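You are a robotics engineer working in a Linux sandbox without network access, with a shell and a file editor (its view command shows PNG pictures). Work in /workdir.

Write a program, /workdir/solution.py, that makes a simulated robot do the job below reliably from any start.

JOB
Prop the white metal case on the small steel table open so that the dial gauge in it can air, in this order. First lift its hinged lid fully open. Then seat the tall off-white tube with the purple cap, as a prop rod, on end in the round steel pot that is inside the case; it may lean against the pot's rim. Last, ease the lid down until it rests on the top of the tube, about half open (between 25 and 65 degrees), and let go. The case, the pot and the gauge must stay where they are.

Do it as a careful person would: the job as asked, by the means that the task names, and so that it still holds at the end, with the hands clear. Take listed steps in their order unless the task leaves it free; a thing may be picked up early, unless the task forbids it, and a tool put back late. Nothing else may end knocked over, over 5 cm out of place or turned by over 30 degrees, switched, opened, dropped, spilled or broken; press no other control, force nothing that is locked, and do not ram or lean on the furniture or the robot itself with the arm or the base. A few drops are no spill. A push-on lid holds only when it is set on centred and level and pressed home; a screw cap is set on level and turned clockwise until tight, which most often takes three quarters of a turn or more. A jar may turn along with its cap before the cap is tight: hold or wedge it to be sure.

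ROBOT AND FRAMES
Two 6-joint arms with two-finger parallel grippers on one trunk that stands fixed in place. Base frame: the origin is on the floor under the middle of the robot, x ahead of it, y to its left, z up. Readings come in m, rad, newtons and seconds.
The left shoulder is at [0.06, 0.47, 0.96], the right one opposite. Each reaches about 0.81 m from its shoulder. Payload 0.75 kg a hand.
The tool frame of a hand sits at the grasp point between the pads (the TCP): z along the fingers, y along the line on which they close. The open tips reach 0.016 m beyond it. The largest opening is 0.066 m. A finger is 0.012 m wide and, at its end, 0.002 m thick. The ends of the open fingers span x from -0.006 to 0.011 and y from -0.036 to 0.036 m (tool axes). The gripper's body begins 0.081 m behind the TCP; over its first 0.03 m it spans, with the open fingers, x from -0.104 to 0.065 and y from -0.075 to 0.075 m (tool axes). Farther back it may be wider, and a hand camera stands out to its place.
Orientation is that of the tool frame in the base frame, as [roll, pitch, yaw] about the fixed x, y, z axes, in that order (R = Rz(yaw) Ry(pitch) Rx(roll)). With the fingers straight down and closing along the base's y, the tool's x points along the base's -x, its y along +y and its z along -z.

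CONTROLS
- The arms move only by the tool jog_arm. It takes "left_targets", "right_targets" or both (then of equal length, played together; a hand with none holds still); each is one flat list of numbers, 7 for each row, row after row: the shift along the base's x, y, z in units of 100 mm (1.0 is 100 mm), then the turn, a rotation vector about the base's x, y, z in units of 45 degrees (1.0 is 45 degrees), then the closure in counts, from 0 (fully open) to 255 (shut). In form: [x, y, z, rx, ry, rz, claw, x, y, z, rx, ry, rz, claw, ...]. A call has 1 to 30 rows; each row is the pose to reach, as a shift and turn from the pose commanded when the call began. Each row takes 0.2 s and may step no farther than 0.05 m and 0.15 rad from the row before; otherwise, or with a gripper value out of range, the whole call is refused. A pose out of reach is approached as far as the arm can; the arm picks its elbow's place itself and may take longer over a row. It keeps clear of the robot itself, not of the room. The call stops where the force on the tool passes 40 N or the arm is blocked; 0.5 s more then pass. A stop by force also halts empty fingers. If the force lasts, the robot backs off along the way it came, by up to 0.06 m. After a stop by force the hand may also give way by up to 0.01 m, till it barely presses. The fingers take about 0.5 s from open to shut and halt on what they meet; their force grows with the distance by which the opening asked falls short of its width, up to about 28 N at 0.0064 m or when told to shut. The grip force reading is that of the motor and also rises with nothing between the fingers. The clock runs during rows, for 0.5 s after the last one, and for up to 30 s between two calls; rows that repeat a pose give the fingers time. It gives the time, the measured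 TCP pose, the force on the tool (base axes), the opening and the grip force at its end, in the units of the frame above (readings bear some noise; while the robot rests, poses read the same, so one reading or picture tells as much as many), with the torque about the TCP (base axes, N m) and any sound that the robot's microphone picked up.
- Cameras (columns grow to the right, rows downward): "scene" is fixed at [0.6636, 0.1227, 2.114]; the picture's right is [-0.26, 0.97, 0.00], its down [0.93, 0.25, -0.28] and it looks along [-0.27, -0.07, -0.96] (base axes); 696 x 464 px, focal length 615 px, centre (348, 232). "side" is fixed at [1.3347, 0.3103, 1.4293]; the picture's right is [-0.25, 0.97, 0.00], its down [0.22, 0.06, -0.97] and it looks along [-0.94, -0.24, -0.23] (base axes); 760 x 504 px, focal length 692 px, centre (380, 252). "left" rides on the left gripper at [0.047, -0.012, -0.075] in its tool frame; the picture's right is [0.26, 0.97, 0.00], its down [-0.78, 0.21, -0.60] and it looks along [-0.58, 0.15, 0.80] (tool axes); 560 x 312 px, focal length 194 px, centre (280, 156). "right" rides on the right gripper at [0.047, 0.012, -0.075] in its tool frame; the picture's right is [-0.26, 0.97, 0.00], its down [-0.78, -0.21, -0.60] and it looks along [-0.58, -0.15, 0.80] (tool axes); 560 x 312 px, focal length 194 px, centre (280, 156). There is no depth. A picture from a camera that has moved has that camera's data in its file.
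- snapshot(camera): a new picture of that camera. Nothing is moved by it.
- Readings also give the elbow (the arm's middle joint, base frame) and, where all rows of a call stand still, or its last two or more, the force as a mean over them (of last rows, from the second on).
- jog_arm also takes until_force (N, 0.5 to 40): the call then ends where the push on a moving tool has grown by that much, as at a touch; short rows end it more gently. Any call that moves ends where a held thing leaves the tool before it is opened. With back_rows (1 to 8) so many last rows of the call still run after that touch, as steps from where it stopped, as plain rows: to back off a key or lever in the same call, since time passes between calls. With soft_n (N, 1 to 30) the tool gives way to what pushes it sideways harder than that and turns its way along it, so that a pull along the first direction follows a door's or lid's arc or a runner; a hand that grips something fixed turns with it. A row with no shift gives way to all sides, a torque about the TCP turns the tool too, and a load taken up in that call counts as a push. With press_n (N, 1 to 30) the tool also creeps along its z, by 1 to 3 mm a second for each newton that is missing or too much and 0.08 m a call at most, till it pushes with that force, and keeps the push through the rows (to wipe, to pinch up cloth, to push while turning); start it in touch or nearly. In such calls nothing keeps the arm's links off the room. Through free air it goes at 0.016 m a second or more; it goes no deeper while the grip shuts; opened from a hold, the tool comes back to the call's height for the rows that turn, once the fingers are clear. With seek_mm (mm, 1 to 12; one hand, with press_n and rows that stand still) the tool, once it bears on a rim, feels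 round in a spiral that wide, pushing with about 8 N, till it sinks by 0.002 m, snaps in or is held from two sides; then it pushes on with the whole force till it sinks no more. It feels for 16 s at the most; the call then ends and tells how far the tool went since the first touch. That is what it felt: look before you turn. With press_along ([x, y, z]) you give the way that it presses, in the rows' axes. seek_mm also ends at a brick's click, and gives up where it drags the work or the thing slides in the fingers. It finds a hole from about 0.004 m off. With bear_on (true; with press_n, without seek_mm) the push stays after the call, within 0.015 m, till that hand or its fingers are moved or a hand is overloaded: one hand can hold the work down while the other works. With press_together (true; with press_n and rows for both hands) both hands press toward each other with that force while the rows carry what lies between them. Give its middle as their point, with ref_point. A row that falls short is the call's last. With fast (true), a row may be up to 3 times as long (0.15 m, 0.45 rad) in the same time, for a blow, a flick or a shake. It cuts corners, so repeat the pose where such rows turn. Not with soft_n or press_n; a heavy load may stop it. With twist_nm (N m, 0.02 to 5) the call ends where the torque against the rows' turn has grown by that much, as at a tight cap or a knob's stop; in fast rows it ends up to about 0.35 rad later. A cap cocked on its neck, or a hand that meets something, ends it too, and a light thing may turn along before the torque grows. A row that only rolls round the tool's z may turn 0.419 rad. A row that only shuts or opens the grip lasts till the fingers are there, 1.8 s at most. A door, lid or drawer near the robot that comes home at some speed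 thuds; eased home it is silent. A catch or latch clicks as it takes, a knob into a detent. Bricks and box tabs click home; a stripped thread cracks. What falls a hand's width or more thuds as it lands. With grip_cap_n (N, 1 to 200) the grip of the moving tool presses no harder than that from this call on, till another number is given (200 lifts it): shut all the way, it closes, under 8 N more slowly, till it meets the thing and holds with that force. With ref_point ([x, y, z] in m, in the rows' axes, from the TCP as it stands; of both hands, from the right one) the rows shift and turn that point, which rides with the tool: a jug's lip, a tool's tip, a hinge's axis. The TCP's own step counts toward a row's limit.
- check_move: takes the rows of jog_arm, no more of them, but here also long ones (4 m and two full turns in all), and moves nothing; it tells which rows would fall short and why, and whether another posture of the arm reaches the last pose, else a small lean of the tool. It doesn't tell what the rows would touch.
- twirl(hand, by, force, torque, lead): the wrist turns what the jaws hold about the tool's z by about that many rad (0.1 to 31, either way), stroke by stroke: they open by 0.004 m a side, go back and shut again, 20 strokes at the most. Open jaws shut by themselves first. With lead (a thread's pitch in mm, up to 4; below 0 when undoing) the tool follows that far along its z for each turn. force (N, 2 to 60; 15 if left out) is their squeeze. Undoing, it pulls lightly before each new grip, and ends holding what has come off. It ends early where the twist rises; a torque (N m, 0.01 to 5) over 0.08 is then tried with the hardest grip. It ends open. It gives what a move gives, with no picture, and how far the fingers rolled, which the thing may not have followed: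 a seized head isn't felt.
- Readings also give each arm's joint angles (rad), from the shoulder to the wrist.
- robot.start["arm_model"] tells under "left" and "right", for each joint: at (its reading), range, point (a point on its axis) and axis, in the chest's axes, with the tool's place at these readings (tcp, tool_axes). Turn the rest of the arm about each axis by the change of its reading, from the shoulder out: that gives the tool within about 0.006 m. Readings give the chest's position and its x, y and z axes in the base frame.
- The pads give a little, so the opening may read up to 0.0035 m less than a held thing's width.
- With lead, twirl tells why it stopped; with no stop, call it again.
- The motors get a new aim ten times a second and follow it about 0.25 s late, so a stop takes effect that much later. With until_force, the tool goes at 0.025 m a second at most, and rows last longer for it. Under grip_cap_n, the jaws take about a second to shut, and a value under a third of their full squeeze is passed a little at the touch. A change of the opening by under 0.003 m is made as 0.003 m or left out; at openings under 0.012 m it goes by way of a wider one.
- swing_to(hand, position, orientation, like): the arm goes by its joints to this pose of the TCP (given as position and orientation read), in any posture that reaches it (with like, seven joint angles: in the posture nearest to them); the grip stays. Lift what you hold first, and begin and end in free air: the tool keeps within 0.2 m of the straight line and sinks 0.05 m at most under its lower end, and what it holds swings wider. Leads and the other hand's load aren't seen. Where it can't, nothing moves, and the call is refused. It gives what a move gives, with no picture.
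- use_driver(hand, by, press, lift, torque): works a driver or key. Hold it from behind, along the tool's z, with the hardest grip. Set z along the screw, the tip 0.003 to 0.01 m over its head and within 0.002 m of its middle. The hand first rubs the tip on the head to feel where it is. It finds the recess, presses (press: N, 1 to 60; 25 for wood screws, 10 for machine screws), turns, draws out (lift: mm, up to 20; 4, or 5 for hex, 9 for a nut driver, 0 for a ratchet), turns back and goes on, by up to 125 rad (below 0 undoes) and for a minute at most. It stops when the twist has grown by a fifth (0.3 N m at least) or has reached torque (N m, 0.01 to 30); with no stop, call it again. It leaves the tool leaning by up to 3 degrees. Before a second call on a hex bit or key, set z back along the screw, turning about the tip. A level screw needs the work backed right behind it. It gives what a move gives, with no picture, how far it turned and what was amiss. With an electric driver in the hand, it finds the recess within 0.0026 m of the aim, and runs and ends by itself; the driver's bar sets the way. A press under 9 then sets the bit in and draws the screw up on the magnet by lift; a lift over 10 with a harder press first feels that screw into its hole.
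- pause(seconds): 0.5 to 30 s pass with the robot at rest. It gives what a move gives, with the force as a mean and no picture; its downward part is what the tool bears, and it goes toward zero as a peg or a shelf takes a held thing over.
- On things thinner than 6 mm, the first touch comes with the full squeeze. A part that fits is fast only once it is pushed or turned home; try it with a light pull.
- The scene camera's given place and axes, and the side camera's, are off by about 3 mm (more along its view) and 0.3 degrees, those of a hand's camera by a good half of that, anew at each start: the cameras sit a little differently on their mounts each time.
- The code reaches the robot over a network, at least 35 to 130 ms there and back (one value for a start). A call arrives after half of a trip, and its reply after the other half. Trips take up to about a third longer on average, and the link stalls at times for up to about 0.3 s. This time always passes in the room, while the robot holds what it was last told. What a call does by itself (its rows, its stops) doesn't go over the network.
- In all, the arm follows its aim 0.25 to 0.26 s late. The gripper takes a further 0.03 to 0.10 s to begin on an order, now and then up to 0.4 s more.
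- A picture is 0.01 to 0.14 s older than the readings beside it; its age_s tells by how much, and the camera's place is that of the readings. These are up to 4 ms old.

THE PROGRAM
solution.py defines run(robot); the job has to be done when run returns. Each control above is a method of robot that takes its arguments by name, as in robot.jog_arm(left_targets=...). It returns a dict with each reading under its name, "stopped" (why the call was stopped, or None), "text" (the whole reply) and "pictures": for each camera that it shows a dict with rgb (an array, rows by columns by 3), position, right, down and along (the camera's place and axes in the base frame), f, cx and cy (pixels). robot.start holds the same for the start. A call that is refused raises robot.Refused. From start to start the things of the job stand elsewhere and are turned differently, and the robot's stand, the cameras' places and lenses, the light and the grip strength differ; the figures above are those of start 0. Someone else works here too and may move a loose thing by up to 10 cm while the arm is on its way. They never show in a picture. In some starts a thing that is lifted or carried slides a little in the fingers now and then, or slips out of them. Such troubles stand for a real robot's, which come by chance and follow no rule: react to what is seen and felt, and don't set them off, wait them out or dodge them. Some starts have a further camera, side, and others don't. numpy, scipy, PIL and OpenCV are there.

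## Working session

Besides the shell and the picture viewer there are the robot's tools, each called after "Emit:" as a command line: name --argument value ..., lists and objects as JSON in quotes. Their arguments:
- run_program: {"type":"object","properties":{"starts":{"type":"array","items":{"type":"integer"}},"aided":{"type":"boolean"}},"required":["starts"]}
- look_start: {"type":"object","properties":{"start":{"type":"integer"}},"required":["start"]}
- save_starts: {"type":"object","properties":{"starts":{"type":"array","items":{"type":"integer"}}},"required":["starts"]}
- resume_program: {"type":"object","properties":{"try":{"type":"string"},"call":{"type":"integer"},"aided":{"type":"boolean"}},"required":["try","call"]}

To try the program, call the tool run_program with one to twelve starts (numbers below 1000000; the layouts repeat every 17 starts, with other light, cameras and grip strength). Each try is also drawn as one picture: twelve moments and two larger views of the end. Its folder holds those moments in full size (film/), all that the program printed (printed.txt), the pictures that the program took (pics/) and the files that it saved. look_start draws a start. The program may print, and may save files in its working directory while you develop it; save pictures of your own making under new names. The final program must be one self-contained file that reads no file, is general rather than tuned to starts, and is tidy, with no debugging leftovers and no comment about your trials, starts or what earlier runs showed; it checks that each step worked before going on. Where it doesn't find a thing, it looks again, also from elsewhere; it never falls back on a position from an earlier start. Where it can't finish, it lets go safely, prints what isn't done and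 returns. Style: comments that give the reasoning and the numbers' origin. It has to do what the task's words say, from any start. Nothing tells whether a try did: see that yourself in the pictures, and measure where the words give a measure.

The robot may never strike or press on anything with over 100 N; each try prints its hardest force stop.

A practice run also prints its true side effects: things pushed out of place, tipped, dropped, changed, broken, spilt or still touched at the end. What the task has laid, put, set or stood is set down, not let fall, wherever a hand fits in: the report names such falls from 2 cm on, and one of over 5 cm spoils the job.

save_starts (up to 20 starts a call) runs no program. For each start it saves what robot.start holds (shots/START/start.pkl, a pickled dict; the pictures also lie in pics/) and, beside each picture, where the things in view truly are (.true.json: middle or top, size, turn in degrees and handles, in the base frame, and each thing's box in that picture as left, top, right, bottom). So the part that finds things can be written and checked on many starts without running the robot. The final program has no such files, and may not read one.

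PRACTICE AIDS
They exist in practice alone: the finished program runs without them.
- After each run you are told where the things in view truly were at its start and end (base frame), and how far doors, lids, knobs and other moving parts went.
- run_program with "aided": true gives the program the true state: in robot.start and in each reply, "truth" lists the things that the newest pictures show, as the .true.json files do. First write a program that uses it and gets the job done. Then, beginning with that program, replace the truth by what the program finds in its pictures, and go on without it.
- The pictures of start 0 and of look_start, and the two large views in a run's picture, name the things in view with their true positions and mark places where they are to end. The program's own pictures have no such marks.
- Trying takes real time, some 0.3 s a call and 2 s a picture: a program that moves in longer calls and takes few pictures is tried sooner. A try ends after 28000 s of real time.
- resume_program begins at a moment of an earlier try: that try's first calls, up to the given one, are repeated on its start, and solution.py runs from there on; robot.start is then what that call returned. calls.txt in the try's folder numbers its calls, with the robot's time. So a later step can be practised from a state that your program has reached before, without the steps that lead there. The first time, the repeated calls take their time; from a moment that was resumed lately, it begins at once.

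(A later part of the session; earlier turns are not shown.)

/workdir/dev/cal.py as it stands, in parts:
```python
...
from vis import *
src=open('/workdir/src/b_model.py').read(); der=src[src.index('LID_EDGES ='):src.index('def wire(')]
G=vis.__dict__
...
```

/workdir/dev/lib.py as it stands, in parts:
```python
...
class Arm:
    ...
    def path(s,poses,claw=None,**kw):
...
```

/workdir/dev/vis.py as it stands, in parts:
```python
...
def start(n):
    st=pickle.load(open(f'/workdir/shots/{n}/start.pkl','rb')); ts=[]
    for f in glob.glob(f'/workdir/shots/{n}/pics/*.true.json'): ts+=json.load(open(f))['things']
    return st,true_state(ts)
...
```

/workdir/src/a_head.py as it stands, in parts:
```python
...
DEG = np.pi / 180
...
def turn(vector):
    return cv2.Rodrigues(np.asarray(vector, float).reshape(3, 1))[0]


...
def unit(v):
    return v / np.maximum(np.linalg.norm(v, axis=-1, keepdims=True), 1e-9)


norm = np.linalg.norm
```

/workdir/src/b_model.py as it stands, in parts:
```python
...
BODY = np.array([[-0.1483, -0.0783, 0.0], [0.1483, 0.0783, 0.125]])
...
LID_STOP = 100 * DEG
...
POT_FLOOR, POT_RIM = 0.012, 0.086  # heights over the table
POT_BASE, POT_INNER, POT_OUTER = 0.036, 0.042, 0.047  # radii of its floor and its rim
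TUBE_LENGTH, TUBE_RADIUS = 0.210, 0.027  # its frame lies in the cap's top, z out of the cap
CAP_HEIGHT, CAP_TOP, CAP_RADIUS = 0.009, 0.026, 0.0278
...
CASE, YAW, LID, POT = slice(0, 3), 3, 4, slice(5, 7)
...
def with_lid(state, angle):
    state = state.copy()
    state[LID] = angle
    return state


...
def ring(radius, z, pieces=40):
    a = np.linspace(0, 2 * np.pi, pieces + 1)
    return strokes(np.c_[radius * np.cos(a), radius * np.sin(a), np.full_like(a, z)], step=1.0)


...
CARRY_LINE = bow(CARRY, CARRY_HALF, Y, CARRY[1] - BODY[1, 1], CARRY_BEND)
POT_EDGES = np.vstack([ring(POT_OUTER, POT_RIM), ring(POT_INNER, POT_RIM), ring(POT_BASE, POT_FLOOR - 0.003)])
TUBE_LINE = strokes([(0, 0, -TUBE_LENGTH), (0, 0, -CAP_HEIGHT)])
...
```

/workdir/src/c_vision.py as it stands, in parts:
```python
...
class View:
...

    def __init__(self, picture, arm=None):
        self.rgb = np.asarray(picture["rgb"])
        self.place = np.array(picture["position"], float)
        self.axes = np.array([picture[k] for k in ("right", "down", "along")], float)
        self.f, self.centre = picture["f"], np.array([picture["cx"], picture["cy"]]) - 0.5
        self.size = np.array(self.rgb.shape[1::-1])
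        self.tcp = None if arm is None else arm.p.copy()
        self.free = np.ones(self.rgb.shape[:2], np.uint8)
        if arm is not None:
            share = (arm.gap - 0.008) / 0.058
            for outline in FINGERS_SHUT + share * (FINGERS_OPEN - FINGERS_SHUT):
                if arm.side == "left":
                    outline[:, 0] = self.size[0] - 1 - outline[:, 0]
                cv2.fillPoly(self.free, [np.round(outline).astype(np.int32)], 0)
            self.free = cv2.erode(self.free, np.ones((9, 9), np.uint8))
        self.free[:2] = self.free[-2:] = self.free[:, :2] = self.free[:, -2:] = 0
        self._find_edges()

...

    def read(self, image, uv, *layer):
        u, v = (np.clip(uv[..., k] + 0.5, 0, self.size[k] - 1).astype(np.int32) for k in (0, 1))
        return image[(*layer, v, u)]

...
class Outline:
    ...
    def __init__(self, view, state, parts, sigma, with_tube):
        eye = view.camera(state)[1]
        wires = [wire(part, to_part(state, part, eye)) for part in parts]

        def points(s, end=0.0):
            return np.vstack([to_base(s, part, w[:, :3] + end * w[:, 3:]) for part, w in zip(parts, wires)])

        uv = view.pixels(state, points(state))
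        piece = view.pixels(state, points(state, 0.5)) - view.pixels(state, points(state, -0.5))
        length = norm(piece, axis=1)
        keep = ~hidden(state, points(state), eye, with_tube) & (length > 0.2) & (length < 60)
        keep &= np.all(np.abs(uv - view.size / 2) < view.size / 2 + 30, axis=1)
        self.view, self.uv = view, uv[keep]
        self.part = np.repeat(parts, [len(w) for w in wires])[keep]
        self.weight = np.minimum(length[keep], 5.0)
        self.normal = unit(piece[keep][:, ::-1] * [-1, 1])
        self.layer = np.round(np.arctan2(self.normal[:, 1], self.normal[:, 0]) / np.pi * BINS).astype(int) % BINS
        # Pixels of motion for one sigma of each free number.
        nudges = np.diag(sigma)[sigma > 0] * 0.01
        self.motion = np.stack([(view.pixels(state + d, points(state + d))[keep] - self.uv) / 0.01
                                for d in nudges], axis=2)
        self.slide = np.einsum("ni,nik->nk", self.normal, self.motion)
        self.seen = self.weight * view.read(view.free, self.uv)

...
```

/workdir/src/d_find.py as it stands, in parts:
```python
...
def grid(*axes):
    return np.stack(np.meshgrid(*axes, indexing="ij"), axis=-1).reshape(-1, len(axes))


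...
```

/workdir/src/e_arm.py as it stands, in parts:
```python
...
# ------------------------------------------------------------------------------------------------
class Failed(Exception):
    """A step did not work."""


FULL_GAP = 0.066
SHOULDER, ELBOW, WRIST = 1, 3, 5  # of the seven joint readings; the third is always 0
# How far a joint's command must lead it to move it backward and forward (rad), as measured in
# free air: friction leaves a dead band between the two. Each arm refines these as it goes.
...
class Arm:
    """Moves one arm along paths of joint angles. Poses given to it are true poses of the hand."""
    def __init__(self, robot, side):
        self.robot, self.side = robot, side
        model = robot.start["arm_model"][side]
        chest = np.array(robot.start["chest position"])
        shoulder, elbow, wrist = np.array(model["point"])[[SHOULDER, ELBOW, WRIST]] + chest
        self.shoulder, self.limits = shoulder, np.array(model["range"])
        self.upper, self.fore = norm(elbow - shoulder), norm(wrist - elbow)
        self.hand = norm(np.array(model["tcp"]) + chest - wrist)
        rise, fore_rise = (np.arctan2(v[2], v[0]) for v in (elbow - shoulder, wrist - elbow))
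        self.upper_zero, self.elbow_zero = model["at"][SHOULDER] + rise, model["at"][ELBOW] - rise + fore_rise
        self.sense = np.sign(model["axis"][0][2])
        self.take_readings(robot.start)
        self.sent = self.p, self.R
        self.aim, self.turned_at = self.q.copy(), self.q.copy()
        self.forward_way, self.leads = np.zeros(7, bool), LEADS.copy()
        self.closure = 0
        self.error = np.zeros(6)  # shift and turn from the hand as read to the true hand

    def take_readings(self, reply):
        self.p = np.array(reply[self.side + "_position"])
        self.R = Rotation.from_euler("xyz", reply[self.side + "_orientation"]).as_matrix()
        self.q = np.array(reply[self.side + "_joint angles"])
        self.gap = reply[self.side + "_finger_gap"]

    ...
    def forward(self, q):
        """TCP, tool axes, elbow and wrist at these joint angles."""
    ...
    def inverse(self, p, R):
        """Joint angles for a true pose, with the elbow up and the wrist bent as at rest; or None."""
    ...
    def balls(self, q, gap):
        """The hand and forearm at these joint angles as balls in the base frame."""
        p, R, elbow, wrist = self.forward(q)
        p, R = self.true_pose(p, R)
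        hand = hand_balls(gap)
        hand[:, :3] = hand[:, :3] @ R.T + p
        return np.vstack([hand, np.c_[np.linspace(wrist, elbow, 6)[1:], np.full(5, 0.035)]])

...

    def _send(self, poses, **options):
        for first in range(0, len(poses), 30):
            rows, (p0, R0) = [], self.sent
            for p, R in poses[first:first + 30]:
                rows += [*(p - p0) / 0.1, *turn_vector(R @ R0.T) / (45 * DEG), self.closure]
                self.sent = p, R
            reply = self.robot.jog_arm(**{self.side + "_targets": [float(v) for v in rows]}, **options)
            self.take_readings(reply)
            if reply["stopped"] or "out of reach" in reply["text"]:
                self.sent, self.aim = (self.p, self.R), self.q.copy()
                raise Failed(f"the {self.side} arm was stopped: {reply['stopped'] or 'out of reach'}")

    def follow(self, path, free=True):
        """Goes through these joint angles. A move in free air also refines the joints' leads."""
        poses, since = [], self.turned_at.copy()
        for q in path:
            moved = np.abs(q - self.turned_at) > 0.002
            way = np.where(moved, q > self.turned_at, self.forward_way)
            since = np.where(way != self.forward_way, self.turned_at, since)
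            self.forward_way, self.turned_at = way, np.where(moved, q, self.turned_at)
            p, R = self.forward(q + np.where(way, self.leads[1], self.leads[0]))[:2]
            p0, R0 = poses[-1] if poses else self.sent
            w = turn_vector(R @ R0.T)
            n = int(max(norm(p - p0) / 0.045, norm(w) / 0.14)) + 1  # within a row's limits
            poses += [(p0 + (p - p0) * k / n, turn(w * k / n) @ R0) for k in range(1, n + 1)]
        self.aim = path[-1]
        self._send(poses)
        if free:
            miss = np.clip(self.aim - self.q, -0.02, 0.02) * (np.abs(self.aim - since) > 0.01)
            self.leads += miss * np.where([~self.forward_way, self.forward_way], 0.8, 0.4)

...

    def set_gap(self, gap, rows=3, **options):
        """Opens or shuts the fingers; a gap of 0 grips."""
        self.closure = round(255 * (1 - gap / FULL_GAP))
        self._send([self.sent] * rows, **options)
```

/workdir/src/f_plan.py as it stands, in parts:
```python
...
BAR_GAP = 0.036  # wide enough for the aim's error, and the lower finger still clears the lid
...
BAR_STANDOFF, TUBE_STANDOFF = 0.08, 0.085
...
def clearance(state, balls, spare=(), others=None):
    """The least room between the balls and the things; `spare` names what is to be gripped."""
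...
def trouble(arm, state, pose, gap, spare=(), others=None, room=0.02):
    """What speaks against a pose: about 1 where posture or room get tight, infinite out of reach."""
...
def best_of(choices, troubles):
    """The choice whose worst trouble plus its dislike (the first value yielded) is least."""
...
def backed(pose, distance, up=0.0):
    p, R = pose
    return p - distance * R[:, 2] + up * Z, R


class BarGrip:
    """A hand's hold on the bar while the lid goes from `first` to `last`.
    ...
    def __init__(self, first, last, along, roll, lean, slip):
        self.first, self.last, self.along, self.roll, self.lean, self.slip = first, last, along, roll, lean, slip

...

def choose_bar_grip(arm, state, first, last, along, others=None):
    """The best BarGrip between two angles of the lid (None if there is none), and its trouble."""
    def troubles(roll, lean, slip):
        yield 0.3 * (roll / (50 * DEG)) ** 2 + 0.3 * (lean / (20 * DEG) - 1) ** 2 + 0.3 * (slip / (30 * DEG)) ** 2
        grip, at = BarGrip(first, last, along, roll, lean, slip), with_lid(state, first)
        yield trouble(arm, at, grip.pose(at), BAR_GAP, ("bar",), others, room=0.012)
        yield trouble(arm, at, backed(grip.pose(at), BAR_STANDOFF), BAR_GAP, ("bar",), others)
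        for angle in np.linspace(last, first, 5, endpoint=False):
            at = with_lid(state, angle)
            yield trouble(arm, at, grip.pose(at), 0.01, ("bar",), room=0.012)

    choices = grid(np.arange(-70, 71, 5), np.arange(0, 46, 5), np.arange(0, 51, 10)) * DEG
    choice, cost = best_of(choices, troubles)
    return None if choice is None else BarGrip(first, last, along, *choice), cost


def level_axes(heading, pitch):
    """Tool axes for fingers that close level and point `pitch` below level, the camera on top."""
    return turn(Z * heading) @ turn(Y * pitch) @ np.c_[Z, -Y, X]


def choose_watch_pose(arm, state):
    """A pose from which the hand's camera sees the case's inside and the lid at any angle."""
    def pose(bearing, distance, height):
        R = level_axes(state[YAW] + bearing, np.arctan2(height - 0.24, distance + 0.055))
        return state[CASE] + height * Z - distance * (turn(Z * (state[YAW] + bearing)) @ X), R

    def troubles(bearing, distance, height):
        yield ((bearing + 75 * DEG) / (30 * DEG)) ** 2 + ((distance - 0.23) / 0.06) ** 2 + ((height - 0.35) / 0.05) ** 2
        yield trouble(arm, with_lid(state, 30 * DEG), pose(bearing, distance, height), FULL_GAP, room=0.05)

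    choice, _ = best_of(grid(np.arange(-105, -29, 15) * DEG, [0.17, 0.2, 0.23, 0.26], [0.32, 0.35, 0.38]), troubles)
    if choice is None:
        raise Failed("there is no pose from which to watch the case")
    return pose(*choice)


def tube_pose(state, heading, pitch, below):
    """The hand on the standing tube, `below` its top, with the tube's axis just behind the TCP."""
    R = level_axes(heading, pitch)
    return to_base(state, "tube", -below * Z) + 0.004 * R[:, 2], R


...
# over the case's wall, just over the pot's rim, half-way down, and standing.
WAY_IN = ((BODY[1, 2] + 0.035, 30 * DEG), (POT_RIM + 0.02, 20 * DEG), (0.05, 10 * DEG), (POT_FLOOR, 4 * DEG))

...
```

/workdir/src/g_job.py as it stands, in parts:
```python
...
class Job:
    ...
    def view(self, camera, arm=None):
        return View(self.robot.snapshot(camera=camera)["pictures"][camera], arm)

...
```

View /workdir/runs/011_start12/film.png

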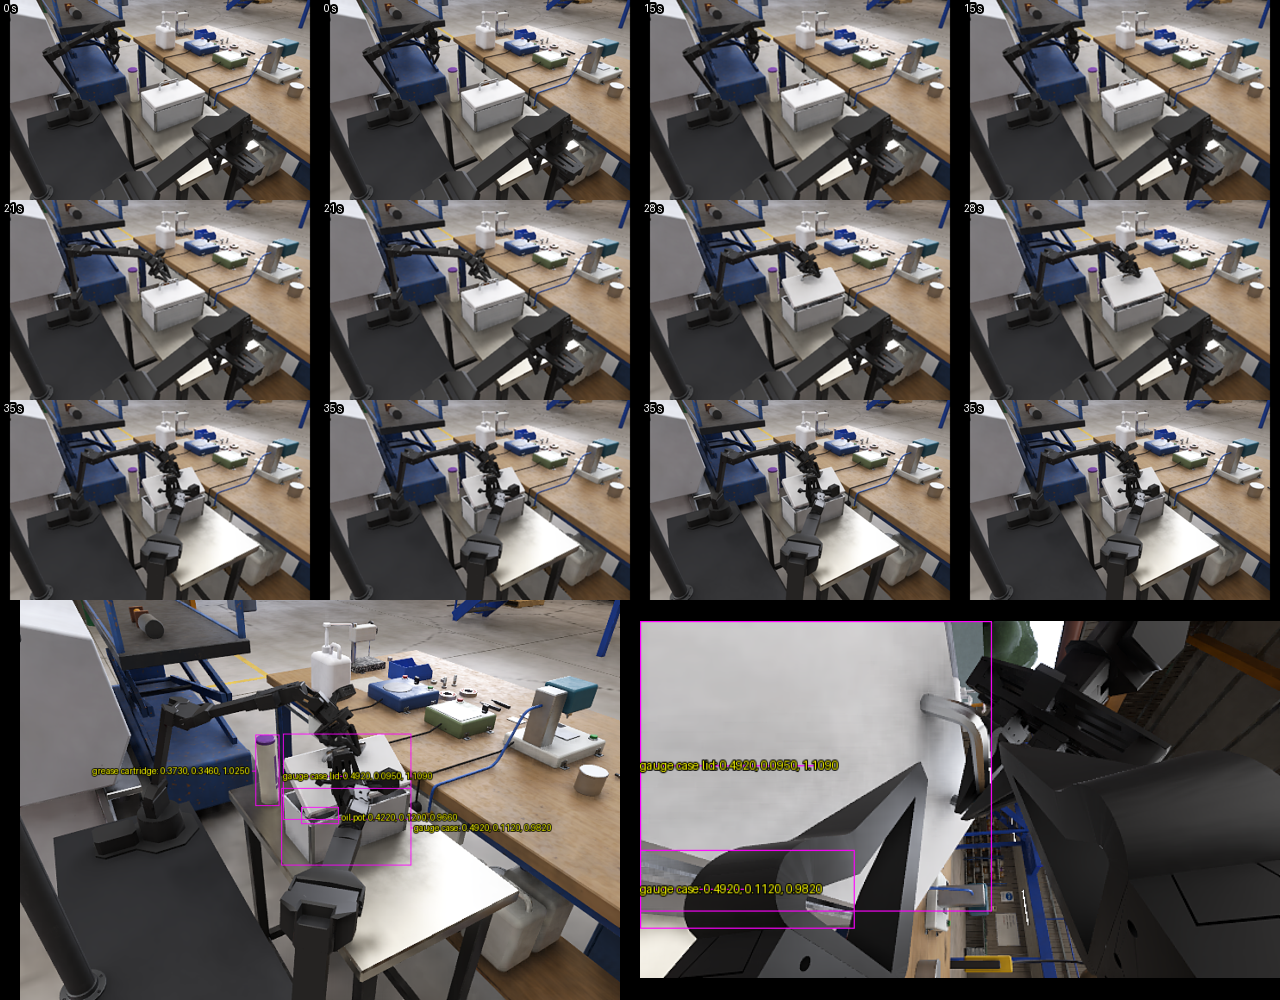

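```bash
cd /workdir; cp -r src src_v1; python - <<'E'
import re
def sub(f,a,b,n=1):
    s=open(f).read(); assert s.count(a)>=1,(f,a); open(f,'w').write(s.replace(a,b) if n==0 else s.replace(a,b,n))
f='src/b_model.py'
sub(f,"POT_BASE, POT_INNER, POT_OUTER = 0.036, 0.042, 0.047  # radii of its floor and its rim\n",
"POT_MOUTH = 0.045  # the radius inside its rim\n"
"POT_RINGS = ((0.047, 0.084), (0.0445, 0.071), (0.042, 0.064), (0.0365, 0.0095))  # rim, step and floor: radius, height\n")
sub(f,"POT_EDGES = np.vstack([ring(POT_OUTER, POT_RIM), ring(POT_INNER, POT_RIM), ring(POT_BASE, POT_FLOOR - 0.003)])","POT_EDGES = np.vstack([ring(*r) for r in POT_RINGS])")
sub(f,"POT_INNER","POT_MOUTH",0)
sub('src/d_find.py',"POT_INNER","POT_MOUTH",0)
f='src/c_vision.py'
sub(f,"    def __init__(self, picture, arm=None):\n        self.rgb = np.asarray(picture[\"rgb\"])\n",
"    def __init__(self, picture, arm=None, balls=np.zeros((0, 4))):\n        \"\"\"`arm` carries the camera, if any does; `balls` stand for the arms that may be in the picture.\"\"\"\n        self.rgb, self.balls = np.asarray(picture[\"rgb\"]), balls\n")
sub(f,"    def read(self, image, uv, *layer):","""    def behind_arms(self, points, eye):
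        ray, to_ball = points - eye, self.balls[:, :3] - eye
        along = np.clip(unit(ray) @ to_ball.T, 0, norm(ray, axis=1, keepdims=True))
        miss = np.sum(to_ball ** 2, axis=1) - 2 * along * (unit(ray) @ to_ball.T) + along ** 2
        return np.any(miss < (self.balls[:, 3] + 0.003) ** 2, axis=1)

    def read(self, image, uv, *layer):""")
sub(f,"        keep &= np.all(np.abs(uv - view.size / 2) < view.size / 2 + 30, axis=1)\n","        keep &= np.all(np.abs(uv - view.size / 2) < view.size / 2 + 30, axis=1) & ~view.behind_arms(points(state), eye)\n")

f='src/e_arm.py'
sub(f,'''class Failed(Exception):
    """A step did not work."""
''','''class Failed(Exception):
    """A step did not work."""


class Stopped(Failed):
    """A move ended early."""
''')
sub(f,"        self.closure = 0\n","        self.closure = 0\n        self.sag = np.zeros(7)  # how far the joints give under what the hand carries\n")
sub(f,'''                self.sent = p, R
            reply = self.robot.jog_arm(**{self.side + "_targets": [float(v) for v in rows]}, **options)
            self.take_readings(reply)
            if reply["stopped"] or "out of reach" in reply["text"]:
                self.sent, self.aim = (self.p, self.R), self.q.copy()
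                raise Failed(f"the {self.side} arm was stopped: {reply['stopped'] or 'out of reach'}")
''','''            reply = self.robot.jog_arm(**{self.side + "_targets": [float(v) for v in rows]})
            self.take_readings(reply)
            self.sent = p, R
            if reply["stopped"] or "out of reach" in reply["text"]:
                self.sent, self.aim, self.turned_at = (self.p, self.R), self.q.copy(), self.q.copy()
                raise Stopped(f"the {self.side} arm was stopped: {reply['stopped'] or 'out of reach'}")
''')
sub(f,"    def _send(self, poses, **options):","    def _send(self, poses):")
sub(f,"self.forward(q + np.where(way, self.leads[1], self.leads[0]))[:2]","self.forward(q + self.sag + np.where(way, self.leads[1], self.leads[0]))[:2]")
sub(f,"    def set_gap(self, gap, rows=3, **options):","    def set_gap(self, gap, rows=3):")
sub(f,"self._send([self.sent] * rows, **options)","self._send([self.sent] * rows)")
sub(f,'''        self.aim = path[-1]
        self._send(poses)
''','''        self._send(poses)
        self.aim = path[-1]
''')

f='src/f_plan.py'
s=open(f).read()
a=s.index('def choose_bar_grip'); b=s.index('def level_axes')
s=s[:a]+'''def choose_bar_grip(arm, state, first, last, alongs, others=None):
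    """The best BarGrip between two angles of the lid (None if there is none), and its trouble."""
    def troubles(along, roll, lean, slip):
        yield 0.3 * (roll / (50 * DEG)) ** 2 + 0.3 * (lean / (20 * DEG) - 1) ** 2 + 0.3 * (slip / (30 * DEG)) ** 2
        grip = BarGrip(first, last, along, roll, lean, slip)
        yield trouble(arm, state, grip.pose(state), BAR_GAP, ("bar",), room=0.012)
        yield trouble(arm, state, backed(grip.pose(state), BAR_STANDOFF), BAR_GAP, ("bar",))
        for angle in np.linspace(last, first, 6):
            at = with_lid(state, angle)
            yield trouble(arm, at, grip.pose(at), 0.01, ("bar",), others if angle == last else None, room=0.012)

    choices = grid(alongs, np.arange(-70, 71, 5) * DEG, np.arange(0, 46, 5) * DEG, np.arange(0, 51, 10) * DEG)
    choice, cost = best_of(choices, troubles)
    return None if choice is None else BarGrip(first, last, *choice), cost


def choose_lid_grips(left, right, state):
    """The right hand's grip, and before it the left's if that has to lift the bar within its reach.

    The right hand works the lid from the hinge's side, which leaves the opening to the left one."""
    near_end, far_end = [-0.033], [0.02, 0.03]  # of the bar's straight part, less half a finger
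    grip, cost = choose_bar_grip(right, state, min(state[LID], 35 * DEG), LID_STOP, near_end)
    lift = None
    if cost > 3 and state[LID] < 5 * DEG:
        for angle in np.array([15, 20, 25, 30, 35]) * DEG:
            at = with_lid(state, angle)
            take, take_cost = choose_bar_grip(right, at, angle, LID_STOP, near_end)
            if take_cost < cost:
                taker = right.balls(right.inverse(*take.pose(at)), BAR_GAP)
                give, give_cost = choose_bar_grip(left, state, 0.0, angle, far_end, taker)
                if give_cost < cost:
                    lift, grip, cost = give, take, max(give_cost, take_cost)
    if grip is None:
        raise Failed("the lid's bar is out of reach")
    return lift, grip


'''+s[b:]
a=s.index('def choose_watch_pose'); b=s.index('def tube_pose')
s=s[:a]+'''def choose_look_pose(arm, state, spot, bearing, distance, rise):
    """An easy pose that points at a spot from about this bearing, distance and rise over it."""
    def pose(d_bearing, d_distance, d_rise):
        R = level_axes(bearing + d_bearing, np.arctan2(rise + d_rise, distance + d_distance + 0.055))
        return spot + (rise + d_rise) * Z - (distance + d_distance) * (turn(Z * (bearing + d_bearing)) @ X), R

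    def troubles(*change):
        yield np.sum((np.array(change) / (30 * DEG, 0.06, 0.05)) ** 2)
        for lid in (state[LID], 30 * DEG):
            yield trouble(arm, with_lid(state, lid), pose(*change), FULL_GAP, room=0.05)

    change, _ = best_of(grid(np.arange(-45, 46, 15) * DEG, [-0.06, -0.03, 0, 0.03], [-0.03, 0, 0.03]), troubles)
    if change is None:
        raise Failed("there is no pose from which to look")
    return pose(*change)


'''+s[b:]
s=s.replace("WAY_IN = ((BODY[1, 2] + 0.035, 30 * DEG), (POT_RIM + 0.02, 20 * DEG), (0.05, 10 * DEG), (POT_FLOOR, 4 * DEG))","WAY_IN = ((BODY[1, 2] + 0.035, 30 * DEG), (POT_RIM + 0.02, 18 * DEG), (0.058, 10 * DEG), (POT_FLOOR, 4 * DEG))")
open(f,'w').write(s)
E
cat > dev/p2.py <<'E'
from vis import *
def room(a,b): return np.min(norm(a[:,None,:3]-b[:,:3],axis=2)-a[:,3:]-b[:,3])
sp=lambda a,p: norm(a.forward(a.inverse(*p))[3]-a.shoulder)
for n in range(17):
    st,s=start(n); rb=types.SimpleNamespace(start=st); L,R=Arm(rb,'left'),Arm(rb,'right'); t0=time.time()
    l,g=choose_lid_grips(L,R,s); at=with_lid(s,g.first)
    out='%2d R first %2.0f %s d %.3f clear %.3f'%(n,g.first/DEG,np.array([g.roll,g.lean,g.slip])/DEG,sp(R,g.pose(at)),clearance(at,R.balls(R.inverse(*g.pose(at)),BAR_GAP),('bar',)))
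    if l: out+=' | L %.3f %s d %.3f clear %.3f room %.3f'%(l.along,np.array([l.roll,l.lean,l.slip])/DEG,max(sp(L,l.pose(s)),sp(L,l.pose(at))),clearance(s,L.balls(L.inverse(*l.pose(s)),BAR_GAP),('bar',)),room(R.balls(R.inverse(*g.pose(at)),BAR_GAP),L.balls(L.inverse(*l.pose(at)),0.01)))
    p,Rw=choose_look_pose(L,s,s[CASE]+0.24*Z,-55*DEG,0.23,0.11)
    print(out,'| post bearing %.0f'%(np.arctan2(Rw[1,2],Rw[0,2])/DEG),(p-s[CASE]).round(2),'t %.1f'%(time.time()-t0))
E
cd dev; python p2.py
```

```text
 0 R first -0 [60. 30. 20.] d 0.562 clear 0.005 | post bearing -55 [-0.13  0.19  0.35] t 0.4
 1 R first -0 [60. 20. 20.] d 0.555 clear 0.010 | post bearing -55 [-0.13  0.19  0.35] t 0.5
 2 R first -0 [50. 20. 10.] d 0.553 clear 0.009 | post bearing -55 [-0.13  0.19  0.35] t 0.5
 3 R first -0 [45. 15. 10.] d 0.545 clear 0.009 | post bearing -70 [-0.08  0.22  0.35] t 0.6
 4 R first -0 [30. 20.  0.] d 0.542 clear 0.010 | post bearing -70 [-0.08  0.22  0.35] t 0.6
 5 R first -0 [55. 30. 20.] d 0.552 clear 0.009 | post bearing -55 [-0.13  0.19  0.35] t 0.4
 6 R first -0 [60. 25. 20.] d 0.560 clear 0.008 | post bearing -55 [-0.13  0.19  0.35] t 0.4
 7 R first -0 [25. 25.  0.] d 0.527 clear 0.011 | post bearing -70 [-0.08  0.22  0.35] t 0.6
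 8 R first -0 [45. 20. 10.] d 0.547 clear 0.009 | post bearing -55 [-0.13  0.19  0.35] t 0.5
 9 R first -0 [45. 25. 10.] d 0.550 clear 0.009 | post bearing -55 [-0.13  0.19  0.35] t 0.5
10 R first 20 [60. 20. 20.] d 0.549 clear 0.010 | L 0.020 [-45.  25.  30.] d 0.551 clear 0.009 room 0.010 | post bearing -55 [-0.13  0.19  0.35] t 8.5
11 R first -0 [50. 20. 10.] d 0.542 clear 0.009 | post bearing -55 [-0.13  0.19  0.35] t 0.6
12 R first 35 [60. 15. 20.] d 0.555 clear 0.010 | L 0.020 [-55.  30.  20.] d 0.561 clear 0.009 room 0.007 | post bearing -55 [-0.13  0.19  0.35] t 10.2
13 R first -0 [25. 25.  0.] d 0.542 clear 0.011 | post bearing -70 [-0.08  0.22  0.35] t 0.7
14 R first -0 [55. 30. 20.] d 0.550 clear 0.009 | post bearing -55 [-0.13  0.19  0.35] t 0.5
15 R first -0 [25. 25.  0.] d 0.535 clear 0.011 | post bearing -40 [-0.18  0.15  0.35] t 0.7
16 R first 20 [60. 25. 20.] d 0.568 clear 0.008 | L 0.030 [-55.  35.  20.] d 0.559 clear 0.009 room 0.006 | post bearing -55 [-0.13  0.19  0.35] t 8.8
```

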